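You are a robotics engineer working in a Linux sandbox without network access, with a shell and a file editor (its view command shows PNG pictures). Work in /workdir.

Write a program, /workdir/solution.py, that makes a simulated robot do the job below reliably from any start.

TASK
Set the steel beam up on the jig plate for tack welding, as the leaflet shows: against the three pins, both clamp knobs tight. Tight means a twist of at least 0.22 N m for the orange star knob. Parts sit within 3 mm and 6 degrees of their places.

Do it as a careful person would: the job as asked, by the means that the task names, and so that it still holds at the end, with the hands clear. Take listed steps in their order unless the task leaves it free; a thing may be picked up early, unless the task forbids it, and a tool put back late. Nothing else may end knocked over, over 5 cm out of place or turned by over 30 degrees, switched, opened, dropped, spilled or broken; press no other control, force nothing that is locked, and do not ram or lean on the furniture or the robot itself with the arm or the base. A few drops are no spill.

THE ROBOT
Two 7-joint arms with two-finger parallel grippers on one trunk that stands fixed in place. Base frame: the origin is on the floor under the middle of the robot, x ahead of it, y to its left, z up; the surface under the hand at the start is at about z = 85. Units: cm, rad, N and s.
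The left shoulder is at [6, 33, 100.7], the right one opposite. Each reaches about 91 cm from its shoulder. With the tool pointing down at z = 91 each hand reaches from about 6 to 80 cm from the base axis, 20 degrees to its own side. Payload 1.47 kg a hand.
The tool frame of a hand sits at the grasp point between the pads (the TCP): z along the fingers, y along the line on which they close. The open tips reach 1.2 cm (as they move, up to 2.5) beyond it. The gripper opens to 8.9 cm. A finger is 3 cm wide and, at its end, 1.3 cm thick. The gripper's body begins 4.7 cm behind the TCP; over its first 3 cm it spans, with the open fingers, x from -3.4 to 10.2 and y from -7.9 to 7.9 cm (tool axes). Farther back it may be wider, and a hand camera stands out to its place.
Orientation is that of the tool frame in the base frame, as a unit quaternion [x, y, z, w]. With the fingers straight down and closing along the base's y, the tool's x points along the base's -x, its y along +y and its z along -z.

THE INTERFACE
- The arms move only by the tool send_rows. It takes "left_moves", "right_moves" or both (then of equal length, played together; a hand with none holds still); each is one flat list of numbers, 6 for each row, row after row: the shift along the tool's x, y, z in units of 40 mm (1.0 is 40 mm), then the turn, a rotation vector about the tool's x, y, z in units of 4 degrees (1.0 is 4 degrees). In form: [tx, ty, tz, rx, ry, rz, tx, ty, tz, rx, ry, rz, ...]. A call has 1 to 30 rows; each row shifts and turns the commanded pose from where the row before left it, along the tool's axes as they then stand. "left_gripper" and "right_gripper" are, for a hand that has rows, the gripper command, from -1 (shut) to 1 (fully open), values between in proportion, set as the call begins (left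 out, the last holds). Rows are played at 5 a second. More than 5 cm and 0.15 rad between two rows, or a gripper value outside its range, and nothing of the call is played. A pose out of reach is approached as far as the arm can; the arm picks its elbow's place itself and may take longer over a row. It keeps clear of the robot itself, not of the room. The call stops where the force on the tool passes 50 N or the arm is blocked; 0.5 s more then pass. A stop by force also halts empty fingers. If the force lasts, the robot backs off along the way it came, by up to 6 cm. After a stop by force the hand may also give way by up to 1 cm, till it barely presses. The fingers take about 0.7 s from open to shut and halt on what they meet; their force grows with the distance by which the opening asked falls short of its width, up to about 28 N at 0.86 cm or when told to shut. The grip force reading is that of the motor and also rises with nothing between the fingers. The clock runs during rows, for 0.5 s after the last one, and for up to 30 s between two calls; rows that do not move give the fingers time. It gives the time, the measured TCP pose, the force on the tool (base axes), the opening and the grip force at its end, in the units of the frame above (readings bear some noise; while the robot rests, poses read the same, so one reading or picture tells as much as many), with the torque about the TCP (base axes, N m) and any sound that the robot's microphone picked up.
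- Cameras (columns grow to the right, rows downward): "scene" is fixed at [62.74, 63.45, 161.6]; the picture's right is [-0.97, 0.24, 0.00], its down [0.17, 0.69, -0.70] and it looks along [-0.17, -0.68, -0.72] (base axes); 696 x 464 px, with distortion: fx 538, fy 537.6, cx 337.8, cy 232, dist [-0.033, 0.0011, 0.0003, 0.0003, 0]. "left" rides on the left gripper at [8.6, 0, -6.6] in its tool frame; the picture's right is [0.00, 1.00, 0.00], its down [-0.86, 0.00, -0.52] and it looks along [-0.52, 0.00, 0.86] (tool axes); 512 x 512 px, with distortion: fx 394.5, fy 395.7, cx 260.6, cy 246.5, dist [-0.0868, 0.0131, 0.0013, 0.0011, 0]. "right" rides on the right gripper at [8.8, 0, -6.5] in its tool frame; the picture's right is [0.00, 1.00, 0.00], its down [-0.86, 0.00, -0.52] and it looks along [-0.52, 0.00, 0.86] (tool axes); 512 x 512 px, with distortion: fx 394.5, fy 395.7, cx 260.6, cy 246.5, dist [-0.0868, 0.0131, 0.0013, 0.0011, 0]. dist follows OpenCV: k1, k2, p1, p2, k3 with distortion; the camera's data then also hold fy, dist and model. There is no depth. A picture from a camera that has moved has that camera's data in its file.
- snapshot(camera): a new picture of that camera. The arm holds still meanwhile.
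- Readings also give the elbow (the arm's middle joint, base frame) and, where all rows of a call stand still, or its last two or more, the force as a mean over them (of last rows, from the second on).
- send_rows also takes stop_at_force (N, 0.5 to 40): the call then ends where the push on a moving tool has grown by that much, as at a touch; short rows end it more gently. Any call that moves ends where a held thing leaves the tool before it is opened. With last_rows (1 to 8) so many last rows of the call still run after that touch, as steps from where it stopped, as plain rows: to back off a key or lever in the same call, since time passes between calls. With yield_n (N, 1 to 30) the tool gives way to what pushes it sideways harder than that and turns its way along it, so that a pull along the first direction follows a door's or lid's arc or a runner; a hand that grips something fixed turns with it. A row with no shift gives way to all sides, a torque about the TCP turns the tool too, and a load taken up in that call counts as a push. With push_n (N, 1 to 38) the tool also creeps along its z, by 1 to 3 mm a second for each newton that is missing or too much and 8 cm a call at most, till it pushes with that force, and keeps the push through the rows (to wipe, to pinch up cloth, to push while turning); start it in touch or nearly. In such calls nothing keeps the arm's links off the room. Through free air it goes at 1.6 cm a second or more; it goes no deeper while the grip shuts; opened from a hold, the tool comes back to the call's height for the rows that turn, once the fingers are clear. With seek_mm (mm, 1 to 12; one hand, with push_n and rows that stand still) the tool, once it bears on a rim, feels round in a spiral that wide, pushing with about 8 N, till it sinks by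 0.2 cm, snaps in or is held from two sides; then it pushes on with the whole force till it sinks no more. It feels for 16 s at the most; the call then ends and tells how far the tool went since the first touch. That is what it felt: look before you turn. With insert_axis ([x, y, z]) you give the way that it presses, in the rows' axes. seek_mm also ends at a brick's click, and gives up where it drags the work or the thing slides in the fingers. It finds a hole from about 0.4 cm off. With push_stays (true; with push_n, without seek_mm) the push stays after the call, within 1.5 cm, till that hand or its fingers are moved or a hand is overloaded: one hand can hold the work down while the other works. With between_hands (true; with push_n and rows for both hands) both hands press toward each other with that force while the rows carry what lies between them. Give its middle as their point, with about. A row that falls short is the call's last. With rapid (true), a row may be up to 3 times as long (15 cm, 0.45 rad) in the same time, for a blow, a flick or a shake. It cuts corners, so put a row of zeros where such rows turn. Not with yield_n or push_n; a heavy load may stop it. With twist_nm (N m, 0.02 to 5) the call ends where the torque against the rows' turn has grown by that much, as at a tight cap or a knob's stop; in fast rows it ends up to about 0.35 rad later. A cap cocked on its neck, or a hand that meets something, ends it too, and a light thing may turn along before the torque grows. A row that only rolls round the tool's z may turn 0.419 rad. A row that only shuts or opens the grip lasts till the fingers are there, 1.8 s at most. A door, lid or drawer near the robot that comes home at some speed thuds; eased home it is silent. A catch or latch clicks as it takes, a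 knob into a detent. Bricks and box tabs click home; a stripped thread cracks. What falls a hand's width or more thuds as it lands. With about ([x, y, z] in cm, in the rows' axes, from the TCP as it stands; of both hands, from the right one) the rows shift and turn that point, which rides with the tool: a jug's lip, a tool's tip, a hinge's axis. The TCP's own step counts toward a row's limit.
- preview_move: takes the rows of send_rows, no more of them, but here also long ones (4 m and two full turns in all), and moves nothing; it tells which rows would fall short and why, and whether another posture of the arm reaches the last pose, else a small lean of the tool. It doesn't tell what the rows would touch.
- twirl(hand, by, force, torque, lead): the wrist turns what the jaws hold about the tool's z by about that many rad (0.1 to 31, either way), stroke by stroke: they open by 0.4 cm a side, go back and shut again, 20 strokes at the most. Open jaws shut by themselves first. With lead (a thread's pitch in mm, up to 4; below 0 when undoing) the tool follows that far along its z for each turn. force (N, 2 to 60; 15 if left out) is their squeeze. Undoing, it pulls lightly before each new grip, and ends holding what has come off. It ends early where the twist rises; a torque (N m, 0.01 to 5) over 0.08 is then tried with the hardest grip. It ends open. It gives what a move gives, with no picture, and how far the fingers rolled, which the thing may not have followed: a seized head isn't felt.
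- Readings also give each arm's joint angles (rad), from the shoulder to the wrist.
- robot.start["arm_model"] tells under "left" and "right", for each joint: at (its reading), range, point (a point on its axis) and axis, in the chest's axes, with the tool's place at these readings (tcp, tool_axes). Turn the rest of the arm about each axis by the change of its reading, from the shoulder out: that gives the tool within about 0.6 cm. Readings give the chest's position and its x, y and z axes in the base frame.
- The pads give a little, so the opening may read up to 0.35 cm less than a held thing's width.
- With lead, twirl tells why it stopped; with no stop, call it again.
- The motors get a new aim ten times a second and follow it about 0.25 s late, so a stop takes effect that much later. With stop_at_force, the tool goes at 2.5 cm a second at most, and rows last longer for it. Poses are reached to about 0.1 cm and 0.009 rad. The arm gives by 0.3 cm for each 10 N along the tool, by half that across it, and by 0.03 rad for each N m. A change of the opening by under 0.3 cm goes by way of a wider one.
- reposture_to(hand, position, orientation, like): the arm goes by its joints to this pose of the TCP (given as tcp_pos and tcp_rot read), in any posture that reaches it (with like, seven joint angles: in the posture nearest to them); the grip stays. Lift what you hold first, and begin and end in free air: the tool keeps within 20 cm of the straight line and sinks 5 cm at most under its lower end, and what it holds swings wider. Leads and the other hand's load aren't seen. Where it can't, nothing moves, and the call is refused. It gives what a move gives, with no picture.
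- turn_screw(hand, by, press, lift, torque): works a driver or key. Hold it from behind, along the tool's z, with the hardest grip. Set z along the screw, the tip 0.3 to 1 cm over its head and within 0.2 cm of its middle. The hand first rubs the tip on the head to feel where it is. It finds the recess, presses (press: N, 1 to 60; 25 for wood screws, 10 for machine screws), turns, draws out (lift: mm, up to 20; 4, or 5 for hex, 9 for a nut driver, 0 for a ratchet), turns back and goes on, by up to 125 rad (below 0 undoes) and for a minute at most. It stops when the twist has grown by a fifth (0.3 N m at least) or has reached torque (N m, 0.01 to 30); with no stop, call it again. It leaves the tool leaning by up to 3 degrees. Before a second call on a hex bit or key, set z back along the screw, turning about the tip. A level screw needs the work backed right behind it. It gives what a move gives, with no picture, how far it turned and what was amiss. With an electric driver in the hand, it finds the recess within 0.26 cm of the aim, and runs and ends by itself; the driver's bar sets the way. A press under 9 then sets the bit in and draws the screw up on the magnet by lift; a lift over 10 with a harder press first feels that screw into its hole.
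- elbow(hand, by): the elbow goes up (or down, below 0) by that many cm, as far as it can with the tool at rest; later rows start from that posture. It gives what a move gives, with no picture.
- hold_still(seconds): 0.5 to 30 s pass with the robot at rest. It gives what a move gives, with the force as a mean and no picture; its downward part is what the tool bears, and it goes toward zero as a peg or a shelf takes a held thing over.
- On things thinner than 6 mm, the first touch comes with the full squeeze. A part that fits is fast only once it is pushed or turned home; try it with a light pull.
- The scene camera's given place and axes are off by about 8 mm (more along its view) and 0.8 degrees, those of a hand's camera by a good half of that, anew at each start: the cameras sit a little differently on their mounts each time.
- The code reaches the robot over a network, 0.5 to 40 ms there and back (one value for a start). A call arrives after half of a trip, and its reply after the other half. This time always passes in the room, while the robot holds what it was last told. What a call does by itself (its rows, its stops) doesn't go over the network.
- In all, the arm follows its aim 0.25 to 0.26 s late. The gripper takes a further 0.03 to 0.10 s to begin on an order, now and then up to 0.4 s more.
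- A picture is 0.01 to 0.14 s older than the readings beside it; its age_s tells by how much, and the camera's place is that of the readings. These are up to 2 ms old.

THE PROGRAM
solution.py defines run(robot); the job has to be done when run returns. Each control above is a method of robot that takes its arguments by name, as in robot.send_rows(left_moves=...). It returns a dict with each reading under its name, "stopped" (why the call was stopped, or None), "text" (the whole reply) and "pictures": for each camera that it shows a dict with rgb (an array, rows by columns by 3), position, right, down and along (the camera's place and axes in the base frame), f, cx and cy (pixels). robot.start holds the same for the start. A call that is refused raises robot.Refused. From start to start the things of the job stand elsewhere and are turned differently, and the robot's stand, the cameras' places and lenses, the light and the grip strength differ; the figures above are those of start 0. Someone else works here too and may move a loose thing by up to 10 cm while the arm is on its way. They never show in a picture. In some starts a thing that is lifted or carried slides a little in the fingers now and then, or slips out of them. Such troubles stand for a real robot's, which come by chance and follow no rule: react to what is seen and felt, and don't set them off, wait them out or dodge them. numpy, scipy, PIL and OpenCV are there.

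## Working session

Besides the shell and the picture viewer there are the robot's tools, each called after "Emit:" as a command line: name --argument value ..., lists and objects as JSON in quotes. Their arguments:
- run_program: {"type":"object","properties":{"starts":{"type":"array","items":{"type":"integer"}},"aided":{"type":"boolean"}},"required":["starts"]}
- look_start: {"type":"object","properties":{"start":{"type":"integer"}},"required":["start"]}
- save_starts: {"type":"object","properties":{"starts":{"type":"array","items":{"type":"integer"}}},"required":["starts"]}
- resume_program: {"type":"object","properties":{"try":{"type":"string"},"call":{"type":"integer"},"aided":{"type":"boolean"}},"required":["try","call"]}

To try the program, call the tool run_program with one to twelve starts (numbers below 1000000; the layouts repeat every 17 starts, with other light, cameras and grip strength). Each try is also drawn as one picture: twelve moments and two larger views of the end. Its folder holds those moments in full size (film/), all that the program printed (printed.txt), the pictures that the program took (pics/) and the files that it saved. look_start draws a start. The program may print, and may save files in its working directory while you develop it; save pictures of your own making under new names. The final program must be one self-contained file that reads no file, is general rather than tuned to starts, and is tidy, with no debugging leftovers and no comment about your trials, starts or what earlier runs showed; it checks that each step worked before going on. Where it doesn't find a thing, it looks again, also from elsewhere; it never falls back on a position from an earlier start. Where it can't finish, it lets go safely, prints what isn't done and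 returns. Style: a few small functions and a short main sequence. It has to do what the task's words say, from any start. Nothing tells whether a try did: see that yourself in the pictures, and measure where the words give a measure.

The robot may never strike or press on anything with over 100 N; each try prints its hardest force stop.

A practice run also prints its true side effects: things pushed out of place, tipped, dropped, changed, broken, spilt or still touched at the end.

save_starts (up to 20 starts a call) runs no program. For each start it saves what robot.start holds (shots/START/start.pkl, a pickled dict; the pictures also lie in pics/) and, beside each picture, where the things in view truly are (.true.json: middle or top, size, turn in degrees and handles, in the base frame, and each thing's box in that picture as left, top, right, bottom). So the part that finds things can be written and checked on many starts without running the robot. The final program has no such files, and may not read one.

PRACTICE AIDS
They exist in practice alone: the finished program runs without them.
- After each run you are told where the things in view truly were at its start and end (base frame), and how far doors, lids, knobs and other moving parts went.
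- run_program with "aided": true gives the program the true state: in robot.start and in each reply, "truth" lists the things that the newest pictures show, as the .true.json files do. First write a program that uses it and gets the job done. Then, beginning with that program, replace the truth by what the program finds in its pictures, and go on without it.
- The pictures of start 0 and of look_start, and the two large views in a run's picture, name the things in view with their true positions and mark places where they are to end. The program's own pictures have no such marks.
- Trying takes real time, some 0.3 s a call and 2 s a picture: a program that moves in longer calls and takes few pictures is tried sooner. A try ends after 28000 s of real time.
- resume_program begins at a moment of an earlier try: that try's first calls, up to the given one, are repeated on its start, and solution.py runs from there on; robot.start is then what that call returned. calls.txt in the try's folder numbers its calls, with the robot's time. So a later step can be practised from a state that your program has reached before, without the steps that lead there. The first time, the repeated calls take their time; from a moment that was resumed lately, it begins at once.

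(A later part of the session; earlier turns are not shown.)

```bash
cd /workdir/dev; cat src/a_geometry.py src/b_shapes.py
```

```text
"""Sets a steel beam up on a jig plate and clamps it, in the order of the leaflet.

Every part is known by its shape. The hand camera is calibrated on the plate's rings, parts are
found by fitting their edges to pictures, and each part is carried, felt into its place and checked.
Lengths are in cm; a pose is a 4 x 4 matrix in the base frame.
"""
import functools
import itertools
from dataclasses import dataclass

import cv2
import numpy as np
from numpy.linalg import inv, norm
from scipy import fft
from scipy.spatial import ConvexHull
from scipy.spatial.transform import Rotation


class Trouble(Exception):
    """A step did not work out."""


# ---------------------------------------------------------------- geometry

UP = np.array([0.0, 0.0, 1.0])


def shift(x=0.0, y=0.0, z=0.0):
    pose = np.eye(4)
    pose[:3, 3] = x, y, z
    return pose


def twist(step):
    """The pose given by a shift and a rotation vector."""
    pose = shift(*step[:3])
    pose[:3, :3] = cv2.Rodrigues(np.array(step[3:], float))[0]
    return pose


def turn(x=0.0, y=0.0, z=0.0):
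    """A rotation vector in degrees, as a pose."""
    return twist([0, 0, 0, *np.radians([x, y, z])])


def about(point, motion):
    return shift(*point) @ motion @ shift(*-np.asarray(point))


def carry(pose, points):
    return np.asarray(points, float) @ pose[:3, :3].T + pose[:3, 3]


def unit(v):
    return v / (norm(v, axis=-1, keepdims=True) + 1e-12)


def rotvec(pose):
    return Rotation.from_matrix(pose[:3, :3]).as_rotvec()


def heading(pose):
    return np.degrees(np.arctan2(pose[1, 0], pose[0, 0]))


def angle(a, b):
    return np.degrees(np.arccos(np.clip(unit(a) @ unit(b), -1, 1)))


def grid(*axes):
    return np.array(list(itertools.product(*axes)), float)


def circle(radius, z, x=0.0, y=0.0, sides=24):
    a = np.linspace(0, 2 * np.pi, sides, endpoint=False)
    return np.c_[x + radius * np.cos(a), y + radius * np.sin(a), np.full(sides, z)]


def rectangle(xs, ys, z):
    return grid(xs, ys, [z])[[0, 1, 3, 2]]


def barrel(radius, z0, z1, x=0.0, y=0.0):
    return np.vstack([circle(radius, z, x, y, 10) for z in (z0, z1)])


def faces(corners):
    """The planes that bound the convex hull of some points, always twelve of them."""
    planes = np.unique(ConvexHull(corners).equations.round(5), axis=0)
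    return np.resize(planes, (12, 4))


def depth_outside(points, solids):
    """How far each point is outside the nearest solid (below 0: inside)."""
    heights = np.c_[points, np.ones(len(points))] @ solids.reshape(-1, 4).T
    return heights.reshape(len(points), -1, 12).max(2).min(1)


def hidden(points, eye, solids):
    """Which points a solid hides from the eye."""
    planes = solids.reshape(-1, 4)
    here = (points @ planes[:, :3].T + planes[:, 3] + 0.03).reshape(len(points), -1, 12)
    there = (planes[:, :3] @ eye + planes[:, 3] + 0.03).reshape(-1, 12)
    crossing = here / (here - there + 1e-9)
    enter = np.where(here >= there, crossing, 0).max(2).clip(0)
    leave = np.where(here < there, crossing, 1).min(2).clip(max=1)
    return (leave > enter).any(1)


# ---------------------------------------------------------------- the things, by their shapes

def edge_points(loops, spacing=0.3):
    """Points along closed outlines, and the direction of the outline at each."""
    points, tangents = [], []
    for loop in loops:
        sides = [loop] if len(loop) == 2 else zip(loop, np.roll(loop, -1, axis=0))
        for a, b in sides:
            count = max(1, round(norm(b - a) / spacing))
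            points += [a + (b - a) * (i + 0.5) / count for i in range(count)]
            tangents += [unit(b - a)] * count
    return np.array(points), np.array(tangents)


def prism(outline, through):
    """The edges of an outline drawn out along a vector."""
    outline = np.array(outline, float)
    return [outline, outline + through] + [np.array([p, p + through]) for p in outline]


class Shape:
    """Convex solids, visible edges and round sides (radius, bottom, top) of a kind of thing."""

    def __init__(self, name, solids, edges, rounds=(), folds=1, spacing=0.3):
        self.name, self.rounds, self.folds = name, rounds, folds
        self.corners = np.vstack(solids)
        self.solids = np.array([faces(s) for s in solids])
        self.points, self.tangents = edge_points(edges, spacing)
        self.foot, self.top = self.corners[:, 2].min(), self.corners[:, 2].max()
        self.centre = (self.corners.min(0) + self.corners.max(0)) / 2
        self.cloud = np.vstack([self.corners, self.points])
        self.radius = norm(self.corners - self.centre, axis=1).max()
        self.symmetries = [turn(z=a) for a in range(0, 360, 360 // (folds or 24))]

    def outline(self, eye):
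        """Edge points and their directions, with the round sides as they look from the eye."""
        points, tangents = [self.points], [self.tangents]
        for radius, z0, z1 in self.rounds:
            spread = np.arccos(min(1.0, radius / (norm(eye[:2]) + 1e-9)))
            for a in np.arctan2(eye[1], eye[0]) + np.array([-spread, spread]):
                side = grid([radius * np.cos(a)], [radius * np.sin(a)], np.arange(z0 + 0.15, z1, 0.25))
                points.append(side)
                tangents.append(np.tile(UP, (len(side), 1)))
        return np.vstack(points), np.vstack(tangents)


PIN_HOLES = [(-5, 7.5), (5, 7.5), (-10, 2.5)]
POST_HOLES = [(-5, -7.5), (5, -7.5)]
STUDS = [(-5, -2.5), (5, -2.5)]
STUD_TOP = 3.7
PLATE_THICKNESS, BOARD_THICKNESS = 1.9, 2.0
HALF_BEAM = 8.68
NOTCH = 7.35


def plate_shape():
    rings = [circle(r, 0, *at) for at in PIN_HOLES + POST_HOLES for r in (0.91, 1.65)]
    studs = [barrel(r, 0, top, *at) for at in STUDS for r, top in ((0.42, STUD_TOP), (0.75, 0.5))]
    rim = rectangle((-12.5, 12.5), (-10, 10), 0)
    return Shape("jig plate", [grid((-12.5, 12.5), (-10, 10), (-PLATE_THICKNESS, 0))] + studs, rings + [rim], spacing=1.0)


def board_shape():
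    return Shape("parts board", [grid((-16, 16), (-14.5, 14.5), (-BOARD_THICKNESS, 0))],
                 [rectangle((-16, 16), (-14.5, 14.5), 0)], folds=2, spacing=0.6)


def turned_shape(name, rounds):
    rims = [circle(r, z) for r, z0, z1 in rounds for z in (z0, z1)]
    return Shape(name, [barrel(*r) for r in rounds], rims, rounds, folds=0)


def flange_shape(name, half_width, slot_at):
    xs, ys = (-HALF_BEAM, HALF_BEAM), (-half_width, half_width)
    slots = [rectangle((x - 1.28, x + 1.28), (-0.39, 0.39), z) for x in (-slot_at, slot_at) for z in (0, 0.6)]
    return Shape(name, [grid(xs, ys, (0, 0.6))], prism(rectangle(xs, ys, 0), 0.6 * UP) + slots, folds=2)


def web_shape():
    half = [(2.3, 0), (2.3, -0.5), (4.7, -0.5), (4.7, 0), (HALF_BEAM, 0), (HALF_BEAM, 4.5), (7.75, 4.5),
            (7.7, 2.3), (7.0, 2.3), (6.95, 4.5), (3.4, 4.5), (3.4, 4.95), (1.0, 4.95), (1.0, 4.5)]
    outline = [(x, -0.3, z) for x, z in half + [(-x, z) for x, z in half[::-1]]]
    blocks = [((-HALF_BEAM, HALF_BEAM), (0, 2.3)), ((-6.95, 6.95), (2.3, 4.5))]
    for s in (-1, 1):
        blocks += [((7.7 * s, HALF_BEAM * s), (2.3, 4.5)), ((s, 3.4 * s), (4.5, 4.95)), ((2.3 * s, 4.7 * s), (-0.5, 0))]
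    return Shape("web", [grid(xs, (-0.3, 0.3), zs) for xs, zs in blocks], prism(outline, [0, 0.6, 0]), folds=2)


def gusset_shape():
    half = [(0.35, 2.3), (0.35, 0), (2.7, 0), (2.7, 0.3), (1.3, 4.4)]
    outline = np.array([(-0.3, y, z) for y, z in half + [(-y, z) for y, z in half[::-1]]])
    return Shape("gusset", [np.vstack([outline, outline + [0.6, 0, 0]])], prism(outline, [0.6, 0, 0]),
                 folds=2, spacing=0.2)


def strap_shape():
    outline = [(-1.08, y, z) for y, z in [(-6.2, 0), (3.35, 0), (3.35, -1.4), (4.25, -1.4), (4.25, 1), (-6.2, 1)]]
    holes = [circle(0.48, z, 0, y, 16) for y in (0, -5) for z in (0, 1)]
    solids = [grid((-1.08, 1.08), (-6.2, 4.25), (0, 1)), grid((-1.08, 1.08), (3.35, 4.25), (-1.4, 0))]
    return Shape("clamp strap", solids, prism(outline, [2.16, 0, 0]) + holes)


def knob_shape():
    a = np.radians(np.arange(0, 360, 7.5))
    off = (a + np.pi / 6) % (np.pi / 3) - np.pi / 6
    rims = [circle(1.0, 0)]
    for lobe, z in ((0.63, 2.6), (0.73, 2.4), (0.73, 1.55)):
        radius = 1.03 * np.cos(off) + np.sqrt(lobe ** 2 - (1.03 * np.sin(off)) ** 2)
        rims.append(np.c_[radius * np.cos(a), radius * np.sin(a), np.full(len(a), z)])
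    solids = [barrel(1.0, 0, 1.55), np.vstack([circle(1.7, z, sides=6) for z in (1.55, 2.6)])]
    return Shape("star knob", solids, rims, [(1.0, 0, 1.55)], folds=6)


def slab_shape(name, corners):
    return Shape(name, [corners], list(map(np.array, itertools.combinations(corners, 2))), spacing=4.0)


PLATE, BOARD = plate_shape(), board_shape()
PIN = turned_shape("locating pin", [(0.78, -1.4, 0), (1.23, 0, 3.0)])
POST = turned_shape("heel post", [(0.78, -1.4, 0), (1.15, 0, 2.0), (0.38, 2.0, 2.75)])
WIDE, NARROW = flange_shape("wide flange", 2.8, 3.5), flange_shape("narrow flange", 1.39, 2.2)
WEB, GUSSET, STRAP, KNOB = web_shape(), gusset_shape(), strap_shape(), knob_shape()


@dataclass(eq=False)
class Thing:
    shape: Shape
    pose: np.ndarray
    fitted: bool = False

    @property
    def solids(self):
        return self.shape.solids @ inv(self.pose)

    @property
    def corners(self):
        return carry(self.pose, self.shape.corners)

    @property
    def centre(self):
        return carry(self.pose, self.shape.centre)


def tip_depth(opening):
    """How far the fingertips reach beyond the TCP."""
    return np.sqrt(5.9 ** 2 - (opening / 2 - 0.8) ** 2) - 3.41


def finger_blocks(opening):
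    """Pads and linkages in the tool frame, each as its eight corners."""
    inner, tip = opening / 2, tip_depth(opening)
    blocks = []
    for side in (-1, 1):
        pad = grid((-1.55, 1.55), (inner, inner + 1.35), (tip - 4.3, tip))
        link = np.vstack([rectangle((-1.7, 1.7), (inner + 0.1, inner + 1.7), tip - 3.6),
                          rectangle((-1.7, 1.7), (min(inner + 0.6, 2.0), max(inner + 3.6, 5.6)), tip - 7.2)])
        blocks += [pad * [1, side, 1], link * [1, side, 1]]
    return blocks


@functools.cache
def hand_shape(opening):
    """Fingers, palm, camera and wrist in the tool frame."""
    blocks = finger_blocks(opening) + [grid((-3.4, 3.4), (-7.9, 7.9), (-12, -4.7)),
                                       grid((3, 11.3), (-3.5, 3.5), (-11, -4.7)),
                                       grid((-5.6, 5.6), (-5.6, 5.6), (-30, -8))]
    lines = [np.array(pair) for block in blocks for pair in itertools.combinations(block, 2)]
    return Shape("hand", blocks, lines, spacing=1.5)


def gap(things, others):
    """About how far some things are from some others, up to 3 cm (below 0: they overlap)."""
    least = 3.0
    for a, b in itertools.product(things, others):
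        if norm(a.centre - b.centre) < a.shape.radius + b.shape.radius + least:
            for one, other in ((a, b), (b, a)):
                points = carry(inv(other.pose) @ one.pose, one.shape.cloud)
                near = (abs(points - other.shape.centre) < np.ptp(other.shape.corners, axis=0) / 2 + least).all(1)
                if near.any():
                    least = min(least, depth_outside(points[near], other.shape.solids).min())
        if least < 0:
            break
    return least
```

```bash
cd /workdir/dev; cat src/c_vision.py src/d_arm.py
```

```text
# ---------------------------------------------------------------- seeing

class View:
    """One picture: where it was taken from, its colour gradients, and the fingers that show in it."""

    def __init__(self, picture, mount=None, tool=None, opening=0.0):
        axes = np.array([picture["right"], picture["down"], picture["along"]], float).T
        self.stated = shift(*picture["position"])
        self.stated[:3, :3] = Rotation.from_matrix(axes).as_matrix()
        self.mount = np.eye(4) if mount is None else mount
        self.focus = np.array([picture["f"], picture.get("fy", picture["f"])])
        self.middle = np.array([picture["cx"], picture["cy"]])
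        self.dist = picture.get("dist", np.zeros(5))
        self.colour = cv2.GaussianBlur(np.asarray(picture["rgb"], np.float32), (0, 0), 0.8)
        self.size = np.array(self.colour.shape[1::-1])
        self.slopes = [cv2.Sobel(self.colour, cv2.CV_32F, 1 - i, i, scale=1 / 8) for i in (0, 1)]
        gx, gy = self.slopes
        power = (gx * gx + gy * gy).sum(2)
        self.faint = float(np.clip(2.5 * np.sqrt(np.percentile(power, 40)), 3.0, 7.0))
        doubled = np.dstack([(gx * gx - gy * gy).sum(2), 2 * (gx * gy).sum(2)])
        self.edges = doubled / (power + (2 * self.faint) ** 2)[..., None]
        self.tool = tool
        self.fingers = np.zeros((0, 12, 4))
        if tool is not None:
            self.fingers = np.array([faces(b) for b in finger_blocks(opening)]) @ inv(tool) - [0, 0, 0, 0.12]

    @property
    def camera(self):
        return self.stated @ self.mount

    def project(self, points, camera=None):
        local = carry(inv(self.camera if camera is None else camera), points)
        x, y = np.moveaxis((local[..., :2] / local[..., 2:].clip(0.1)).clip(-1.3, 1.3), -1, 0)
        k1, k2, p1, p2, k3 = self.dist
        r2 = x * x + y * y
        bend = 1 + r2 * (k1 + r2 * (k2 + r2 * k3))
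        u = x * bend + 2 * p1 * x * y + p2 * (r2 + 2 * x * x)
        v = y * bend + p1 * (r2 + 2 * y * y) + 2 * p2 * x * y
        return np.stack([u, v], -1) * self.focus + self.middle

    def shows(self, points, solids=()):
        pixels = self.project(points)
        seen = ((pixels > 4) & (pixels < self.size - 5)).all(-1)
        blockers = np.concatenate([self.fingers, *solids])
        if seen.any() and len(blockers):
            seen[seen] = ~hidden(points[seen], self.camera[:3, 3], blockers)
        return seen

    def trace(self, thing, others):
        """The thing's visible edge points (in its own frame), their pixels and their normals in the picture."""
        points, tangents = thing.shape.outline(carry(inv(thing.pose), self.camera[:3, 3]))
        solids = [thing.solids] + [t.solids for t in others if t is not thing]
        seen = self.shows(carry(thing.pose, points), solids)
        points, tangents = points[seen], tangents[seen]
        pixels = self.project(carry(thing.pose, points))
        along = unit(self.project(carry(thing.pose, points + 0.02 * tangents)) - pixels)
        return points, pixels, along[:, ::-1] * [1, -1]

    def nearest_edges(self, pixels, normals, reach):
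        """How far along each normal the likeliest edge lies, and how clear it is (0 to 1)."""
        steps = np.arange(-reach - 0.5, reach + 0.6, 0.25)
        spots = pixels[:, None] + normals[:, None] * steps[:, None]
        gx, gy = (sample(g, spots, cv2.INTER_CUBIC) for g in self.slopes)
        nx, ny = normals.T[:, :, None, None]
        across, along = norm(gx * nx + gy * ny, axis=2), norm(gx * ny - gy * nx, axis=2)
        peak = (across >= np.roll(across, 1, 1)) & (across >= np.roll(across, -1, 1)) & (across > 1.7 * along)
        peak[:, [0, -1]] = False
        clear = peak * across ** 2 / (across ** 2 + self.faint ** 2)
        best = (clear * across ** 0.3 * np.exp(-0.5 * (steps / reach) ** 2)).argmax(1)
        return steps[best], clear[np.arange(len(best)), best]

    def best_offset(self, pixels, normals, reach):
        """The shift in the picture that lays an outline best on the edges there."""
        offsets = grid(*[np.arange(-reach, reach + 1, 1.5)] * 2)
        nx, ny = normals.T
        found = sample(self.edges, pixels + offsets[:, None])
        score = (found * np.c_[nx * nx - ny * ny, 2 * nx * ny]).sum(2).mean(1)
        return offsets[np.argmax(score - 0.02 * norm(offsets, axis=1) / reach)]


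def sample(image, pixels, method=cv2.INTER_LINEAR):
    return cv2.remap(image, np.asarray(pixels, np.float32), None, method)


RESTING = np.array([1, 1, 0, 0, 0, 0.2])
LOOSE = np.array([1, 1, 0.5, 0.2, 0.2, 0.2])
MOUNT = np.array([0.5, 0.5, 0.5, 0.01, 0.01, 0.01])
FIXED = np.zeros(6)


def align(things, views, others, spread, frame=None, mount_spread=FIXED, capture=0, reaches=(4, 3, 2, 2)):
    """Moves things, as one body, and perhaps the camera's mount till their edges lie on those in the views.

    spread says how far the body may be off, along and about the axes of frame (level, if none is given).
    """
    frame = shift(*things[0].centre) if frame is None else frame
    poses, mount = [t.pose for t in things], views[0].mount.copy()
    scale = np.r_[spread, mount_spread]
    if len(things) == 1 and not things[0].shape.folds and abs(frame[:3, 2] @ poses[0][:3, 2]) > 0.9:
        scale[5] = 0
    free = np.flatnonzero(scale)

    def settle(x):
        step = np.zeros(12)
        step[free] = x * scale[free]
        for thing, pose in zip(things, poses):
            thing.pose = frame @ twist(step[:6]) @ inv(frame) @ pose
        if mount_spread.any():
            views[0].mount[:] = mount @ twist(step[6:])

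    def misfit(x):
        settle(x)
        return np.concatenate([((v.project(carry(t.pose, points)) - found) * normals).sum(1)
                               for v, t, points, found, normals, _ in matches])

    x = np.zeros(len(free))
    for number, reach in enumerate(reaches):
        matches = match_edges(things, views, others, reach, capture if number == 0 else 0)
        if not matches:
            break
        clear = np.concatenate([m[-1] for m in matches])
        first = misfit(x)
        slopes = np.array([misfit(x + 1e-3 * e) - first for e in np.eye(len(x))]).T / 1e-3
        change, weight = np.zeros(len(x)), 0.3 * clear
        for width in (2.0, 1.0, 0.5, 0.3, 0.3):
            normal = slopes.T * weight
            change = -np.linalg.solve(normal @ slopes + np.eye(len(x)), normal @ first + x)
            weight = 0.3 * clear / (1 + ((first + slopes @ change) / (width * reach)) ** 2)
        x = x + change
        settle(x)


def match_edges(things, views, others, reach, capture):
    """For each thing in each view: edge points, where they were found, their normals and how clear they are."""
    matches = []
    for view in views:
        traces = [(t, *view.trace(t, others)) for t in things]
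        traces = [t for t in traces if len(t[1]) >= 8]
        offset = np.zeros(2)
        if capture and traces:
            offset = view.best_offset(*(np.vstack([t[i] for t in traces]) for i in (2, 3)), capture)
        for thing, points, pixels, normals in traces:
            distance, clear = view.nearest_edges(pixels + offset, normals, reach)
            matches.append((view, thing, points, pixels + offset + normals * distance[:, None], normals, clear))
    return matches


def agreement(thing, views, others):
    """The share of the thing's visible edges that the views show where they should be."""
    clear = [m[-1] for m in match_edges([thing], views, others, 1.0, 0)]
    return float(np.concatenate(clear).sum() / (sum(map(len, clear)) + 6)) if clear else 0.0


class EdgeMap:
    """The level edges that several views show over a square of the bench, at any height."""

    def __init__(self, views, centre, half, cell=0.125):
        self.views, self.layers, self.cell = views, {}, cell
        self.cells = fft.next_fast_len(int(2 * half / self.cell))
        steps = (np.arange(self.cells) - self.cells // 2) * self.cell
        self.places = np.stack(np.meshgrid(centre[0] + steps, centre[1] + steps), -1)
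        self.seen = [self.visible(v, centre[2]) for v in views]

    def visible(self, view, z):
        coarse = self.places[4::8, 4::8]
        seen = view.shows(np.c_[coarse.reshape(-1, 2), np.full(coarse[..., 0].size, z)])
        return cv2.resize(seen.reshape(coarse.shape[:2]).astype(np.float32), (self.cells,) * 2)

    def layer(self, z):
        """The edges at a height, as complex numbers that turn twice as fast as the edge's normal."""
        z = round(z, 1)
        if z not in self.layers:
            total = 0
            for view, seen in zip(self.views, self.seen):
                pixels = view.project(np.dstack([self.places, np.full((self.cells,) * 2, z)]))
                found = sample(view.edges, pixels).view(np.complex64)[..., 0]
                normal = np.exp(0.5j * np.angle(found))
                dy, dx = np.gradient(pixels[..., 0] + 1j * pixels[..., 1])
                level = (normal.conj() * dx).real + 1j * (normal.conj() * dy).real
                total = total + seen * abs(found) * np.exp(2j * np.angle(level))
            self.layers[z] = (total / (sum(self.seen) + 0.3)).astype(np.complex64)
        return self.layers[z]

    def search(self, shape, rest, allowed=None, count=1):
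        """The likeliest poses of a shape that lies as rest does, but anywhere and turned any way."""
        points, normals = seen_from_above(shape, rest)
        heights = points[:, 2].round(1)
        spectra = {z: fft.fft2(self.layer(z)) for z in np.unique(heights)}
        upright = rest[2, 2] > 0.99
        span = 360 / (shape.folds or 360) if upright else 360
        yaws = np.arange(0, span, np.clip(12 / norm(points[:, :2], axis=1).max(), 1.5, 10))
        best, best_yaw = np.full((self.cells,) * 2, -1.0), np.zeros((self.cells,) * 2)
        for yaw in yaws:
            cells = np.rint(carry(turn(z=yaw), points)[:, :2] / self.cell).astype(int) % self.cells
            total = 0
            for z, spectrum in spectra.items():
                stencil = np.zeros((self.cells,) * 2, np.complex64)
                here = heights == z
                np.add.at(stencil, (cells[here, 1], cells[here, 0]), np.exp(2j * (normals[here] + np.radians(yaw))))
                total = total + spectrum * fft.fft2(stencil).conj()
            score = fft.ifft2(total).real / len(points)
            best_yaw[score > best] = yaw
            best = np.maximum(best, score)
        if allowed is not None:
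            best[~allowed(self.places)] = -1
        found = []
        for _ in range(count):
            at = np.unravel_index(best.argmax(), best.shape)
            found.append((float(best[at]), shift(*self.places[at]) @ turn(z=best_yaw[at]) @ rest))
            best[norm(self.places - self.places[at], axis=2) < 1.5] = -1
        return found


def seen_from_above(shape, rest):
    """The highest level edges of a resting shape, and the direction of their normals."""
    points, tangents = carry(rest, shape.points), shape.tangents @ rest[:3, :3].T
    level = abs(tangents[:, 2]) < 0.2
    keep = level & (points[:, 2] > points[level, 2].max() - 0.75)
    keep &= ~hidden(points + 0.1 * UP, 1000 * UP, shape.solids @ inv(rest) - [0, 0, 0, 0.05])
    return points[keep], np.arctan2(tangents[keep, 0], -tangents[keep, 1])


# ---------------------------------------------------------------- the arms

DOWN = turn(x=180)
HAND, CRANK, STRETCH = 24.68, 7.6, 64.87
CAMERA_SLANT = np.radians(31)
CAMERA_AT = np.array([8.7, 0, -6.55])


def raised(pose, height):
    return shift(z=height) @ pose


def moved(pose, offset):
    return shift(*offset) @ pose


def eased(count):
    """Shares of a way, for about that many rows at full speed, that start and end gently."""
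    pace = np.r_[0.45, np.ones(max(int(np.ceil(count - 0.9)), 0)), 0.45]
    return np.cumsum(pace) / pace.sum()


class Arm:
    """One arm with its gripper, its camera and what it holds."""

    def __init__(self, robot, side):
        self.robot, self.side = robot, side
        self.shoulder = np.add(robot.start["chest position"], robot.start["arm_model"][side]["point"][0])
        self.mount = np.eye(4)
        self.load, self.hold = None, None
        self.read(robot.start)

    def read(self, reply):
        self.pose = shift(*reply[self.side + "_tcp_pos"])
        self.pose[:3, :3] = Rotation.from_quat(reply[self.side + "_tcp_rot"]).as_matrix()
        self.force = np.array(reply[self.side + "_force"])
        self.opening = reply[self.side + "_gripper_width"]
        self.elbow = np.array(reply[self.side + "_elbow"])
        if self.load:
            self.load.pose = self.pose @ self.hold
        return reply

    def spare_reach(self, tool):
        """How much farther the arm could stretch at this pose (or at each of many)."""
        axis = tool[..., :3, 2]
        wrist = tool[..., :3, 3] - HAND * axis - self.shoulder
        return STRETCH - np.hypot((wrist * axis).sum(-1), norm(np.cross(wrist, axis), axis=-1) - CRANK)

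    def bearing(self, position):
        return np.degrees(np.arctan2(*(self.shoulder - position)[1::-1]))

    def split(self, tool):
        """A pose as position, lean and roll. The wrist cannot pass roll 0, with the camera toward the shoulder."""
        lean = unit(np.cross(-UP, tool[:3, 2])) * angle(-UP, tool[:3, 2])
        roll = (heading(turn(*-lean) @ tool) - self.bearing(tool[:3, 3])) % 360
        return np.r_[tool[:3, 3], lean[:2], roll]

    def join(self, q):
        return shift(*q[:3]) @ turn(*q[3:5]) @ turn(z=q[5] + self.bearing(q[:3])) @ DOWN

    def reaches(self, tool, spare=0.4):
        return self.spare_reach(tool) > spare and 20 < self.split(tool)[5] < 340

    def within_reach(self, tool, pivot=None):
        """The pose, leaning outward as far as the arm needs."""
        if pivot is None:
            pivot = (tool @ self.hold)[:3, 3] if self.load else carry(tool, 2 * UP)
        lean = about(pivot, turn(*0.5 * unit(np.cross(pivot - self.shoulder, UP))))
        for _ in range(90):
            if self.spare_reach(tool) > 0.4:
                break
            tool = lean @ tool
        return tool

    def viewpoint(self, target, distance, roll):
        """The pose from which the camera looks at a point."""
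        tool = self.join(np.r_[target, 0, 0, roll])
        aimed_at = CAMERA_AT + distance * np.array([-np.sin(CAMERA_SLANT), 0, np.cos(CAMERA_SLANT)])
        return self.within_reach(tool @ shift(*-aimed_at), target)

    def way(self, start, goal, step):
        """Poses from one to another, a row apart."""
        a, b = self.split(start), self.split(goal)
        swing = norm(b[3:5] - a[3:5]), b[5] + self.bearing(b[:3]) - a[5] - self.bearing(a[:3])
        swing = norm([swing[0], (swing[1] - (b[5] - a[5]) + 180) % 360 - 180 + b[5] - a[5]])
        return [self.join(a + (b - a) * s) for s in eased(max(norm(b[:3] - a[:3]) / step, swing / 7.5))]

    def play(self, poses, opening=None, **options):
        """Moves through the poses; tells why it stopped, if it did."""
        rows, last = [], self.pose
        for pose in poses:
            step = inv(last) @ pose
            count = int(max(norm(step[:3, 3]) / 4.9, norm(rotvec(step)) / 0.148)) + 1
            part = twist([0, 0, 0, *rotvec(step) / count])[:3, :3]
            rows += [np.r_[step[:3, 3] @ np.linalg.matrix_power(part, i) / 4, rotvec(step) / np.radians(4)] / count
                     for i in range(count)]
            last = pose
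        if opening is not None:
            options[self.side + "_gripper"] = float(np.clip(opening / 4.45 - 1, -1, 1))
        for first in range(0, len(rows), 30):
            options[self.side + "_moves"] = np.ravel(rows[first:first + 30]).tolist()
            reply = self.read(self.robot.send_rows(**options))
            if reply["stopped"]:
                return reply["stopped"]
        return None

    def slide(self, offset, step=2.0, **options):
        """Moves in a straight line, by so much per row."""
        count = max(1, int(np.ceil(norm(offset) / step)))
        return self.play([moved(self.pose, offset * (i + 1) / count) for i in range(count)], **options)

    def steer(self, goal, within=0.04, tries=3):
        """Works the arm's friction off till it stands at a pose close by."""
        for _ in range(tries):
            error = goal[:3, 3] - self.pose[:3, 3]
            if norm(error * [1, 1, 0.4]) < within and norm(rotvec(inv(self.pose) @ goal)) < within / 8:
                break
            self.play([goal])

    def set_opening(self, opening):
        self.play([self.pose], opening)

    def park(self):
        """Draws the hand back, high over its own side of the bench."""
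        rest = self.join(np.r_[self.shoulder + [16, 12 * np.sign(self.shoulder[1]), 14], 0, 0, self.split(self.pose)[5]])
        self.play(self.way(self.pose, rest, 4.5))

    def look(self):
        picture = self.robot.snapshot(camera=self.side)["pictures"][self.side]
        return View(picture, self.mount, self.pose, self.opening)
```

```bash
cd /workdir/dev; cat src/e_bench.py
```

```text
# ---------------------------------------------------------------- what stands where on the bench

HOLDERS = {
    PIN: [shift(x, -11.5) for x in (-13, -7.4, -1.8)],
    POST: [shift(x, -6) for x in (-13, -7.4)],
    WIDE: [shift(-6, 10.5, 0.9)],
    WEB: [shift(-6, 3.7, -1)],
    NARROW: [shift(-6, -1.2, 0.9)],
    GUSSET: [shift(x, 10, -1.6) for x in (7.5, 12.5)],
    STRAP: [shift(x, -0.5, 1.4) for x in (7.5, 12.5)],
    KNOB: [shift(x, -11.2) for x in (5.4, 12.2)],
}
SURE = 0.47


class Bench:
    """The two arms and all that they know of the things before them."""

    def __init__(self, robot):
        self.robot = robot
        self.left, self.right = Arm(robot, "left"), Arm(robot, "right")
        self.plate = self.board = self.top = self.leaflet = None
        self.parts = []

    @property
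    def things(self):
        return [t for t in (self.plate, self.board, *self.parts) if t]

    def obstacles(self, *spared):
        return [t for t in (*self.things, self.top, self.leaflet) if t and t not in spared]

    def fitted(self, *shapes):
        return [p for p in self.parts if p.fitted and p.shape in shapes]

    def room(self, arm, tool, opening, spared=None):
        """The gap that the hand and its load would have at a pose."""
        moving = [Thing(hand_shape(round(opening, 1)), tool)]
        if arm.load:
            moving.append(Thing(arm.load.shape, tool @ arm.hold))
        return gap(moving, self.obstacles(arm.load, spared))

    def travel(self, arm, goal, opening=None):
        """Takes the hand to a pose: up, across and down, as high as the things in the way ask."""
        start, step = arm.pose, 3.0 if arm.load else 4.5
        width = max(arm.opening, opening or 0)
        for height in range(0, 24, 2):
            level = max(start[2, 3], goal[2, 3]) + height
            over = [raised(p, level - p[2, 3]) if height else p for p in (start, goal)]
            across = [arm.within_reach(p) for p in arm.way(*over, step)]
            if all(self.room(arm, p, width) > 1.2 for p in across):
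                break
        else:
            raise Trouble("there is no free way for the hand")
        poses = arm.way(start, over[0], step) + across + arm.way(over[1], goal, step) if height else across
        note('travel', height, len(poses))  #dbg
        stopped = arm.play([arm.within_reach(p) for p in poses], opening)
        if stopped:
            raise Trouble(stopped)

    def view_of(self, target, distance, roll, arm=None):
        arm = arm or self.left
        self.travel(arm, arm.viewpoint(target, distance, roll), None if arm.load else 8.9)
        return arm.look()

    def score(self, thing, views):
        return agreement(thing, views, self.things)


def start_views(bench):
    pictures = bench.robot.start["pictures"]
    return [View(pictures["scene"])] + [View(pictures[a.side], a.mount, a.pose, a.opening) for a in (bench.left, bench.right)]


def spot(bench, shape, view, centre, half):
    """The likeliest pose of the plate or the board in a square of the bench, with its score."""
    def free(places):
        return norm(places - bench.plate.centre[:2], axis=-1) > 24

    edges = EdgeMap([view], centre, half, half / 160)
    return edges.search(shape, shift(z=centre[2]), free if bench.plate and shape is BOARD else None)[0]


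def sightings(bench, shape, views, level):
    """Where a big thing seems to be, the likeliest first; then where it seems to be in new views."""
    ahead = (60, 5, level)
    for _, pose in sorted((spot(bench, shape, v, ahead, 48) for v in views), key=lambda found: -found[0]):
        yield pose
    for x, y in ((60, 20), (50, -10), (55, 40)):
        yield spot(bench, shape, bench.view_of(np.array([x, y, level]), 45, 90), ahead, 48)[1]


def find_big(bench, shape, views, level, distance, rolls):
    """Finds the plate or the board, and gives it with close views of it from several sides."""
    for pose in sightings(bench, shape, views, level):
        if not 25 < norm(pose[:2, 3] - bench.left.shoulder[:2]) < 85:
            continue
        close = [bench.view_of(pose[:3, 3], distance, rolls[0])]
        thing = Thing(shape, spot(bench, shape, close[0], pose[:3, 3], 30)[1])
        align([thing], close, [], np.array([1, 1, 0.5, 0.02, 0.02, 0.1]), reaches=(6, 4, 3, 2))
        note('find_big', shape.name, thing.pose[:3, 3], heading(thing.pose), agreement(thing, close, []))  #dbg
        if agreement(thing, close, []) > 0.45:
            thing.pose = shift(*thing.pose[:2, 3], level) @ turn(z=heading(thing.pose))
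            return thing, close + [bench.view_of(thing.pose[:3, 3], distance, roll) for roll in rolls[1:]]
    raise Trouble(f"the {shape.name} is not to be seen")


def calibrate(bench, views):
    """Fits the plate's place and the way the camera sits on the hand to views of the plate's rings."""
    for capture in (24, 8, 0):
        align([bench.plate], views, bench.things, RESTING, mount_spread=MOUNT, capture=capture)
    note('calibrate', bench.plate.pose[:3, 3], heading(bench.plate.pose), views[0].mount[:3, 3], 100 * rotvec(views[0].mount), [bench.score(bench.plate, [v]) for v in views])  #dbg


def feel_plate(bench):
    """Touches the plate's face, to know its height."""
    arm = bench.left
    spots = carry(bench.plate.pose, [(0, -5, 0), (0, 0, 0), (0, 5, 0), (-7.5, 5, 0), (7.5, 5, 0)])
    spot = min(spots, key=lambda p: norm(p - arm.shoulder))
    roll = np.clip(arm.split(arm.pose)[5], 60, 300)
    tool = arm.within_reach(arm.join(np.r_[spot + 5 * UP, 0, 0, roll]))
    bench.travel(arm, raised(tool, 3), 0)
    arm.play(arm.way(arm.pose, raised(tool, -0.5), 2))
    if not arm.slide(-4 * UP, 0.25, stop_at_force=3):
        raise Trouble("the plate is not to be felt")
    tips = grid((-1.5, 1.5), (-1.3, 1.3), [tip_depth(0)])
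    note('feel', carry(arm.pose, tips)[:, 2].min(), arm.force, arm.split(arm.pose))  #dbg
    bench.plate.pose[2, 3] = carry(arm.pose, tips)[:, 2].min()
    arm.slide(5 * UP)


def line_beside(board, edges, distances, span):
    """The nearest long straight edge on the bench that runs along the board, as its y in the board's frame."""
    layer = edges.layer(board.pose[2, 3] - BOARD_THICKNESS) * np.exp(-2j * np.radians(heading(board.pose) + 90))
    places = carry(board.pose, grid(span, distances, [0]))[:, :2].reshape(len(span), -1, 2)
    score = sample(np.ascontiguousarray(layer.real), (places - edges.places[0, 0]) / edges.cell).mean(0)
    note('line', distances[score.argmax()], score.max(), distances[np.argmax(score > 0.6 * score.max())])  #dbg
    return distances[np.argmax(score > 0.6 * score.max())] if score.max() > 0.15 else distances[0]


def find_scenery(bench, views):
    """The bench's near edge and the leaflet, which leans back behind the board."""
    board = Thing(BOARD, bench.board.pose)
    if board.pose[:3, 1] @ board.centre < 0:
        board.pose = board.pose @ turn(z=180)
    edges = EdgeMap(views, (board.centre + bench.plate.centre) / 2, 45, 0.2)
    beside = np.linspace(0, carry(inv(board.pose), bench.plate.centre)[0], 60)
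    near = line_beside(board, edges, -np.arange(17, 35, 0.1), beside)
    far = line_beside(board, edges, np.arange(16, 30, 0.1), beside)
    bench.top = Thing(slab_shape("bench", grid((-70, 70), (near, 60), (-BOARD_THICKNESS - 4, -BOARD_THICKNESS))), board.pose)
    card = np.vstack([rectangle((-50, 50), (far + 0.4 * z, far + 20), z - BOARD_THICKNESS) for z in (0, 28)])
    bench.leaflet = Thing(slab_shape("leaflet", card), board.pose)


def refined(bench, shape, pose, views):
    """A part fitted to the views from a guess, with how well it fits."""
    part = Thing(shape, pose)
    align([part], views, bench.things, RESTING)
    return bench.score(part, views), part


def take_best(bench, found):
    """Adds the best fitting parts, as many of each kind as are missing, if nothing else stands there."""
    for score, part in sorted(found, key=lambda f: -f[0]):
        if score > SURE and part.shape in missing(bench) and gap([part], bench.parts) > -0.15:
            note('found', part.shape.name, carry(inv(bench.board.pose), part.pose[:3, 3]), heading(inv(bench.board.pose) @ part.pose), score)  #dbg
            bench.parts.append(part)


def missing(bench):
    return [s for s, holders in HOLDERS.items() if sum(p.shape is s for p in bench.parts) < len(holders)]


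def find_in_holders(bench, views):
    """Tries the board's holders, with the board either way round."""
    ways = []
    for pose in (bench.board.pose, bench.board.pose @ turn(z=180)):
        found = [refined(bench, s, pose @ holder, views) for s, holders in HOLDERS.items() for holder in holders]
        ways.append((sum(score for score, _ in found), pose, found))
    note('holders', [[round(s, 2) for s, _ in w[2]] for w in ways])  #dbg
    _, bench.board.pose, found = max(ways, key=lambda way: way[0])
    take_best(bench, found)


def find_anywhere(bench, views):
    """Searches the board and the bench for the parts that are still missing."""
    if not missing(bench):
        return
    edges = EdgeMap(views, (bench.board.centre + bench.plate.centre) / 2, 40)
    level, found = bench.board.pose[2, 3], []
    for shape in missing(bench):
        for z in (level, level - BOARD_THICKNESS):
            guesses = edges.search(shape, shift(z=z - shape.foot), count=8)
            found += [refined(bench, shape, pose, views) for _, pose in guesses
                      if gap([Thing(shape, pose)], [bench.board, bench.plate]) > -0.3]
    note('anywhere', [(p.shape.name, round(s, 2)) for s, p in sorted(found, key=lambda f: -f[0])[:8]])  #dbg
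    take_best(bench, found)


def survey(bench):
    """Finds the plate, the board and the parts."""
    views, level = start_views(bench), 85 + PLATE_THICKNESS
    bench.right.park()
    bench.plate, of_plate = find_big(bench, PLATE, views, level, 27, (90, 180, 270))
    calibrate(bench, of_plate)
    feel_plate(bench)
    calibrate(bench, of_plate + views[1:2])
    level = bench.plate.pose[2, 3] - PLATE_THICKNESS + BOARD_THICKNESS
    bench.board, of_board = find_big(bench, BOARD, views, level, 37, (280, 170, 70))
    align([bench.board], of_board, [], RESTING, capture=6)
    find_scenery(bench, of_plate + of_board)
    find_in_holders(bench, of_board)
    find_anywhere(bench, of_plate + of_board)
    if missing(bench):
        raise Trouble("not to be seen: " + ", ".join(s.name for s in missing(bench)))
```

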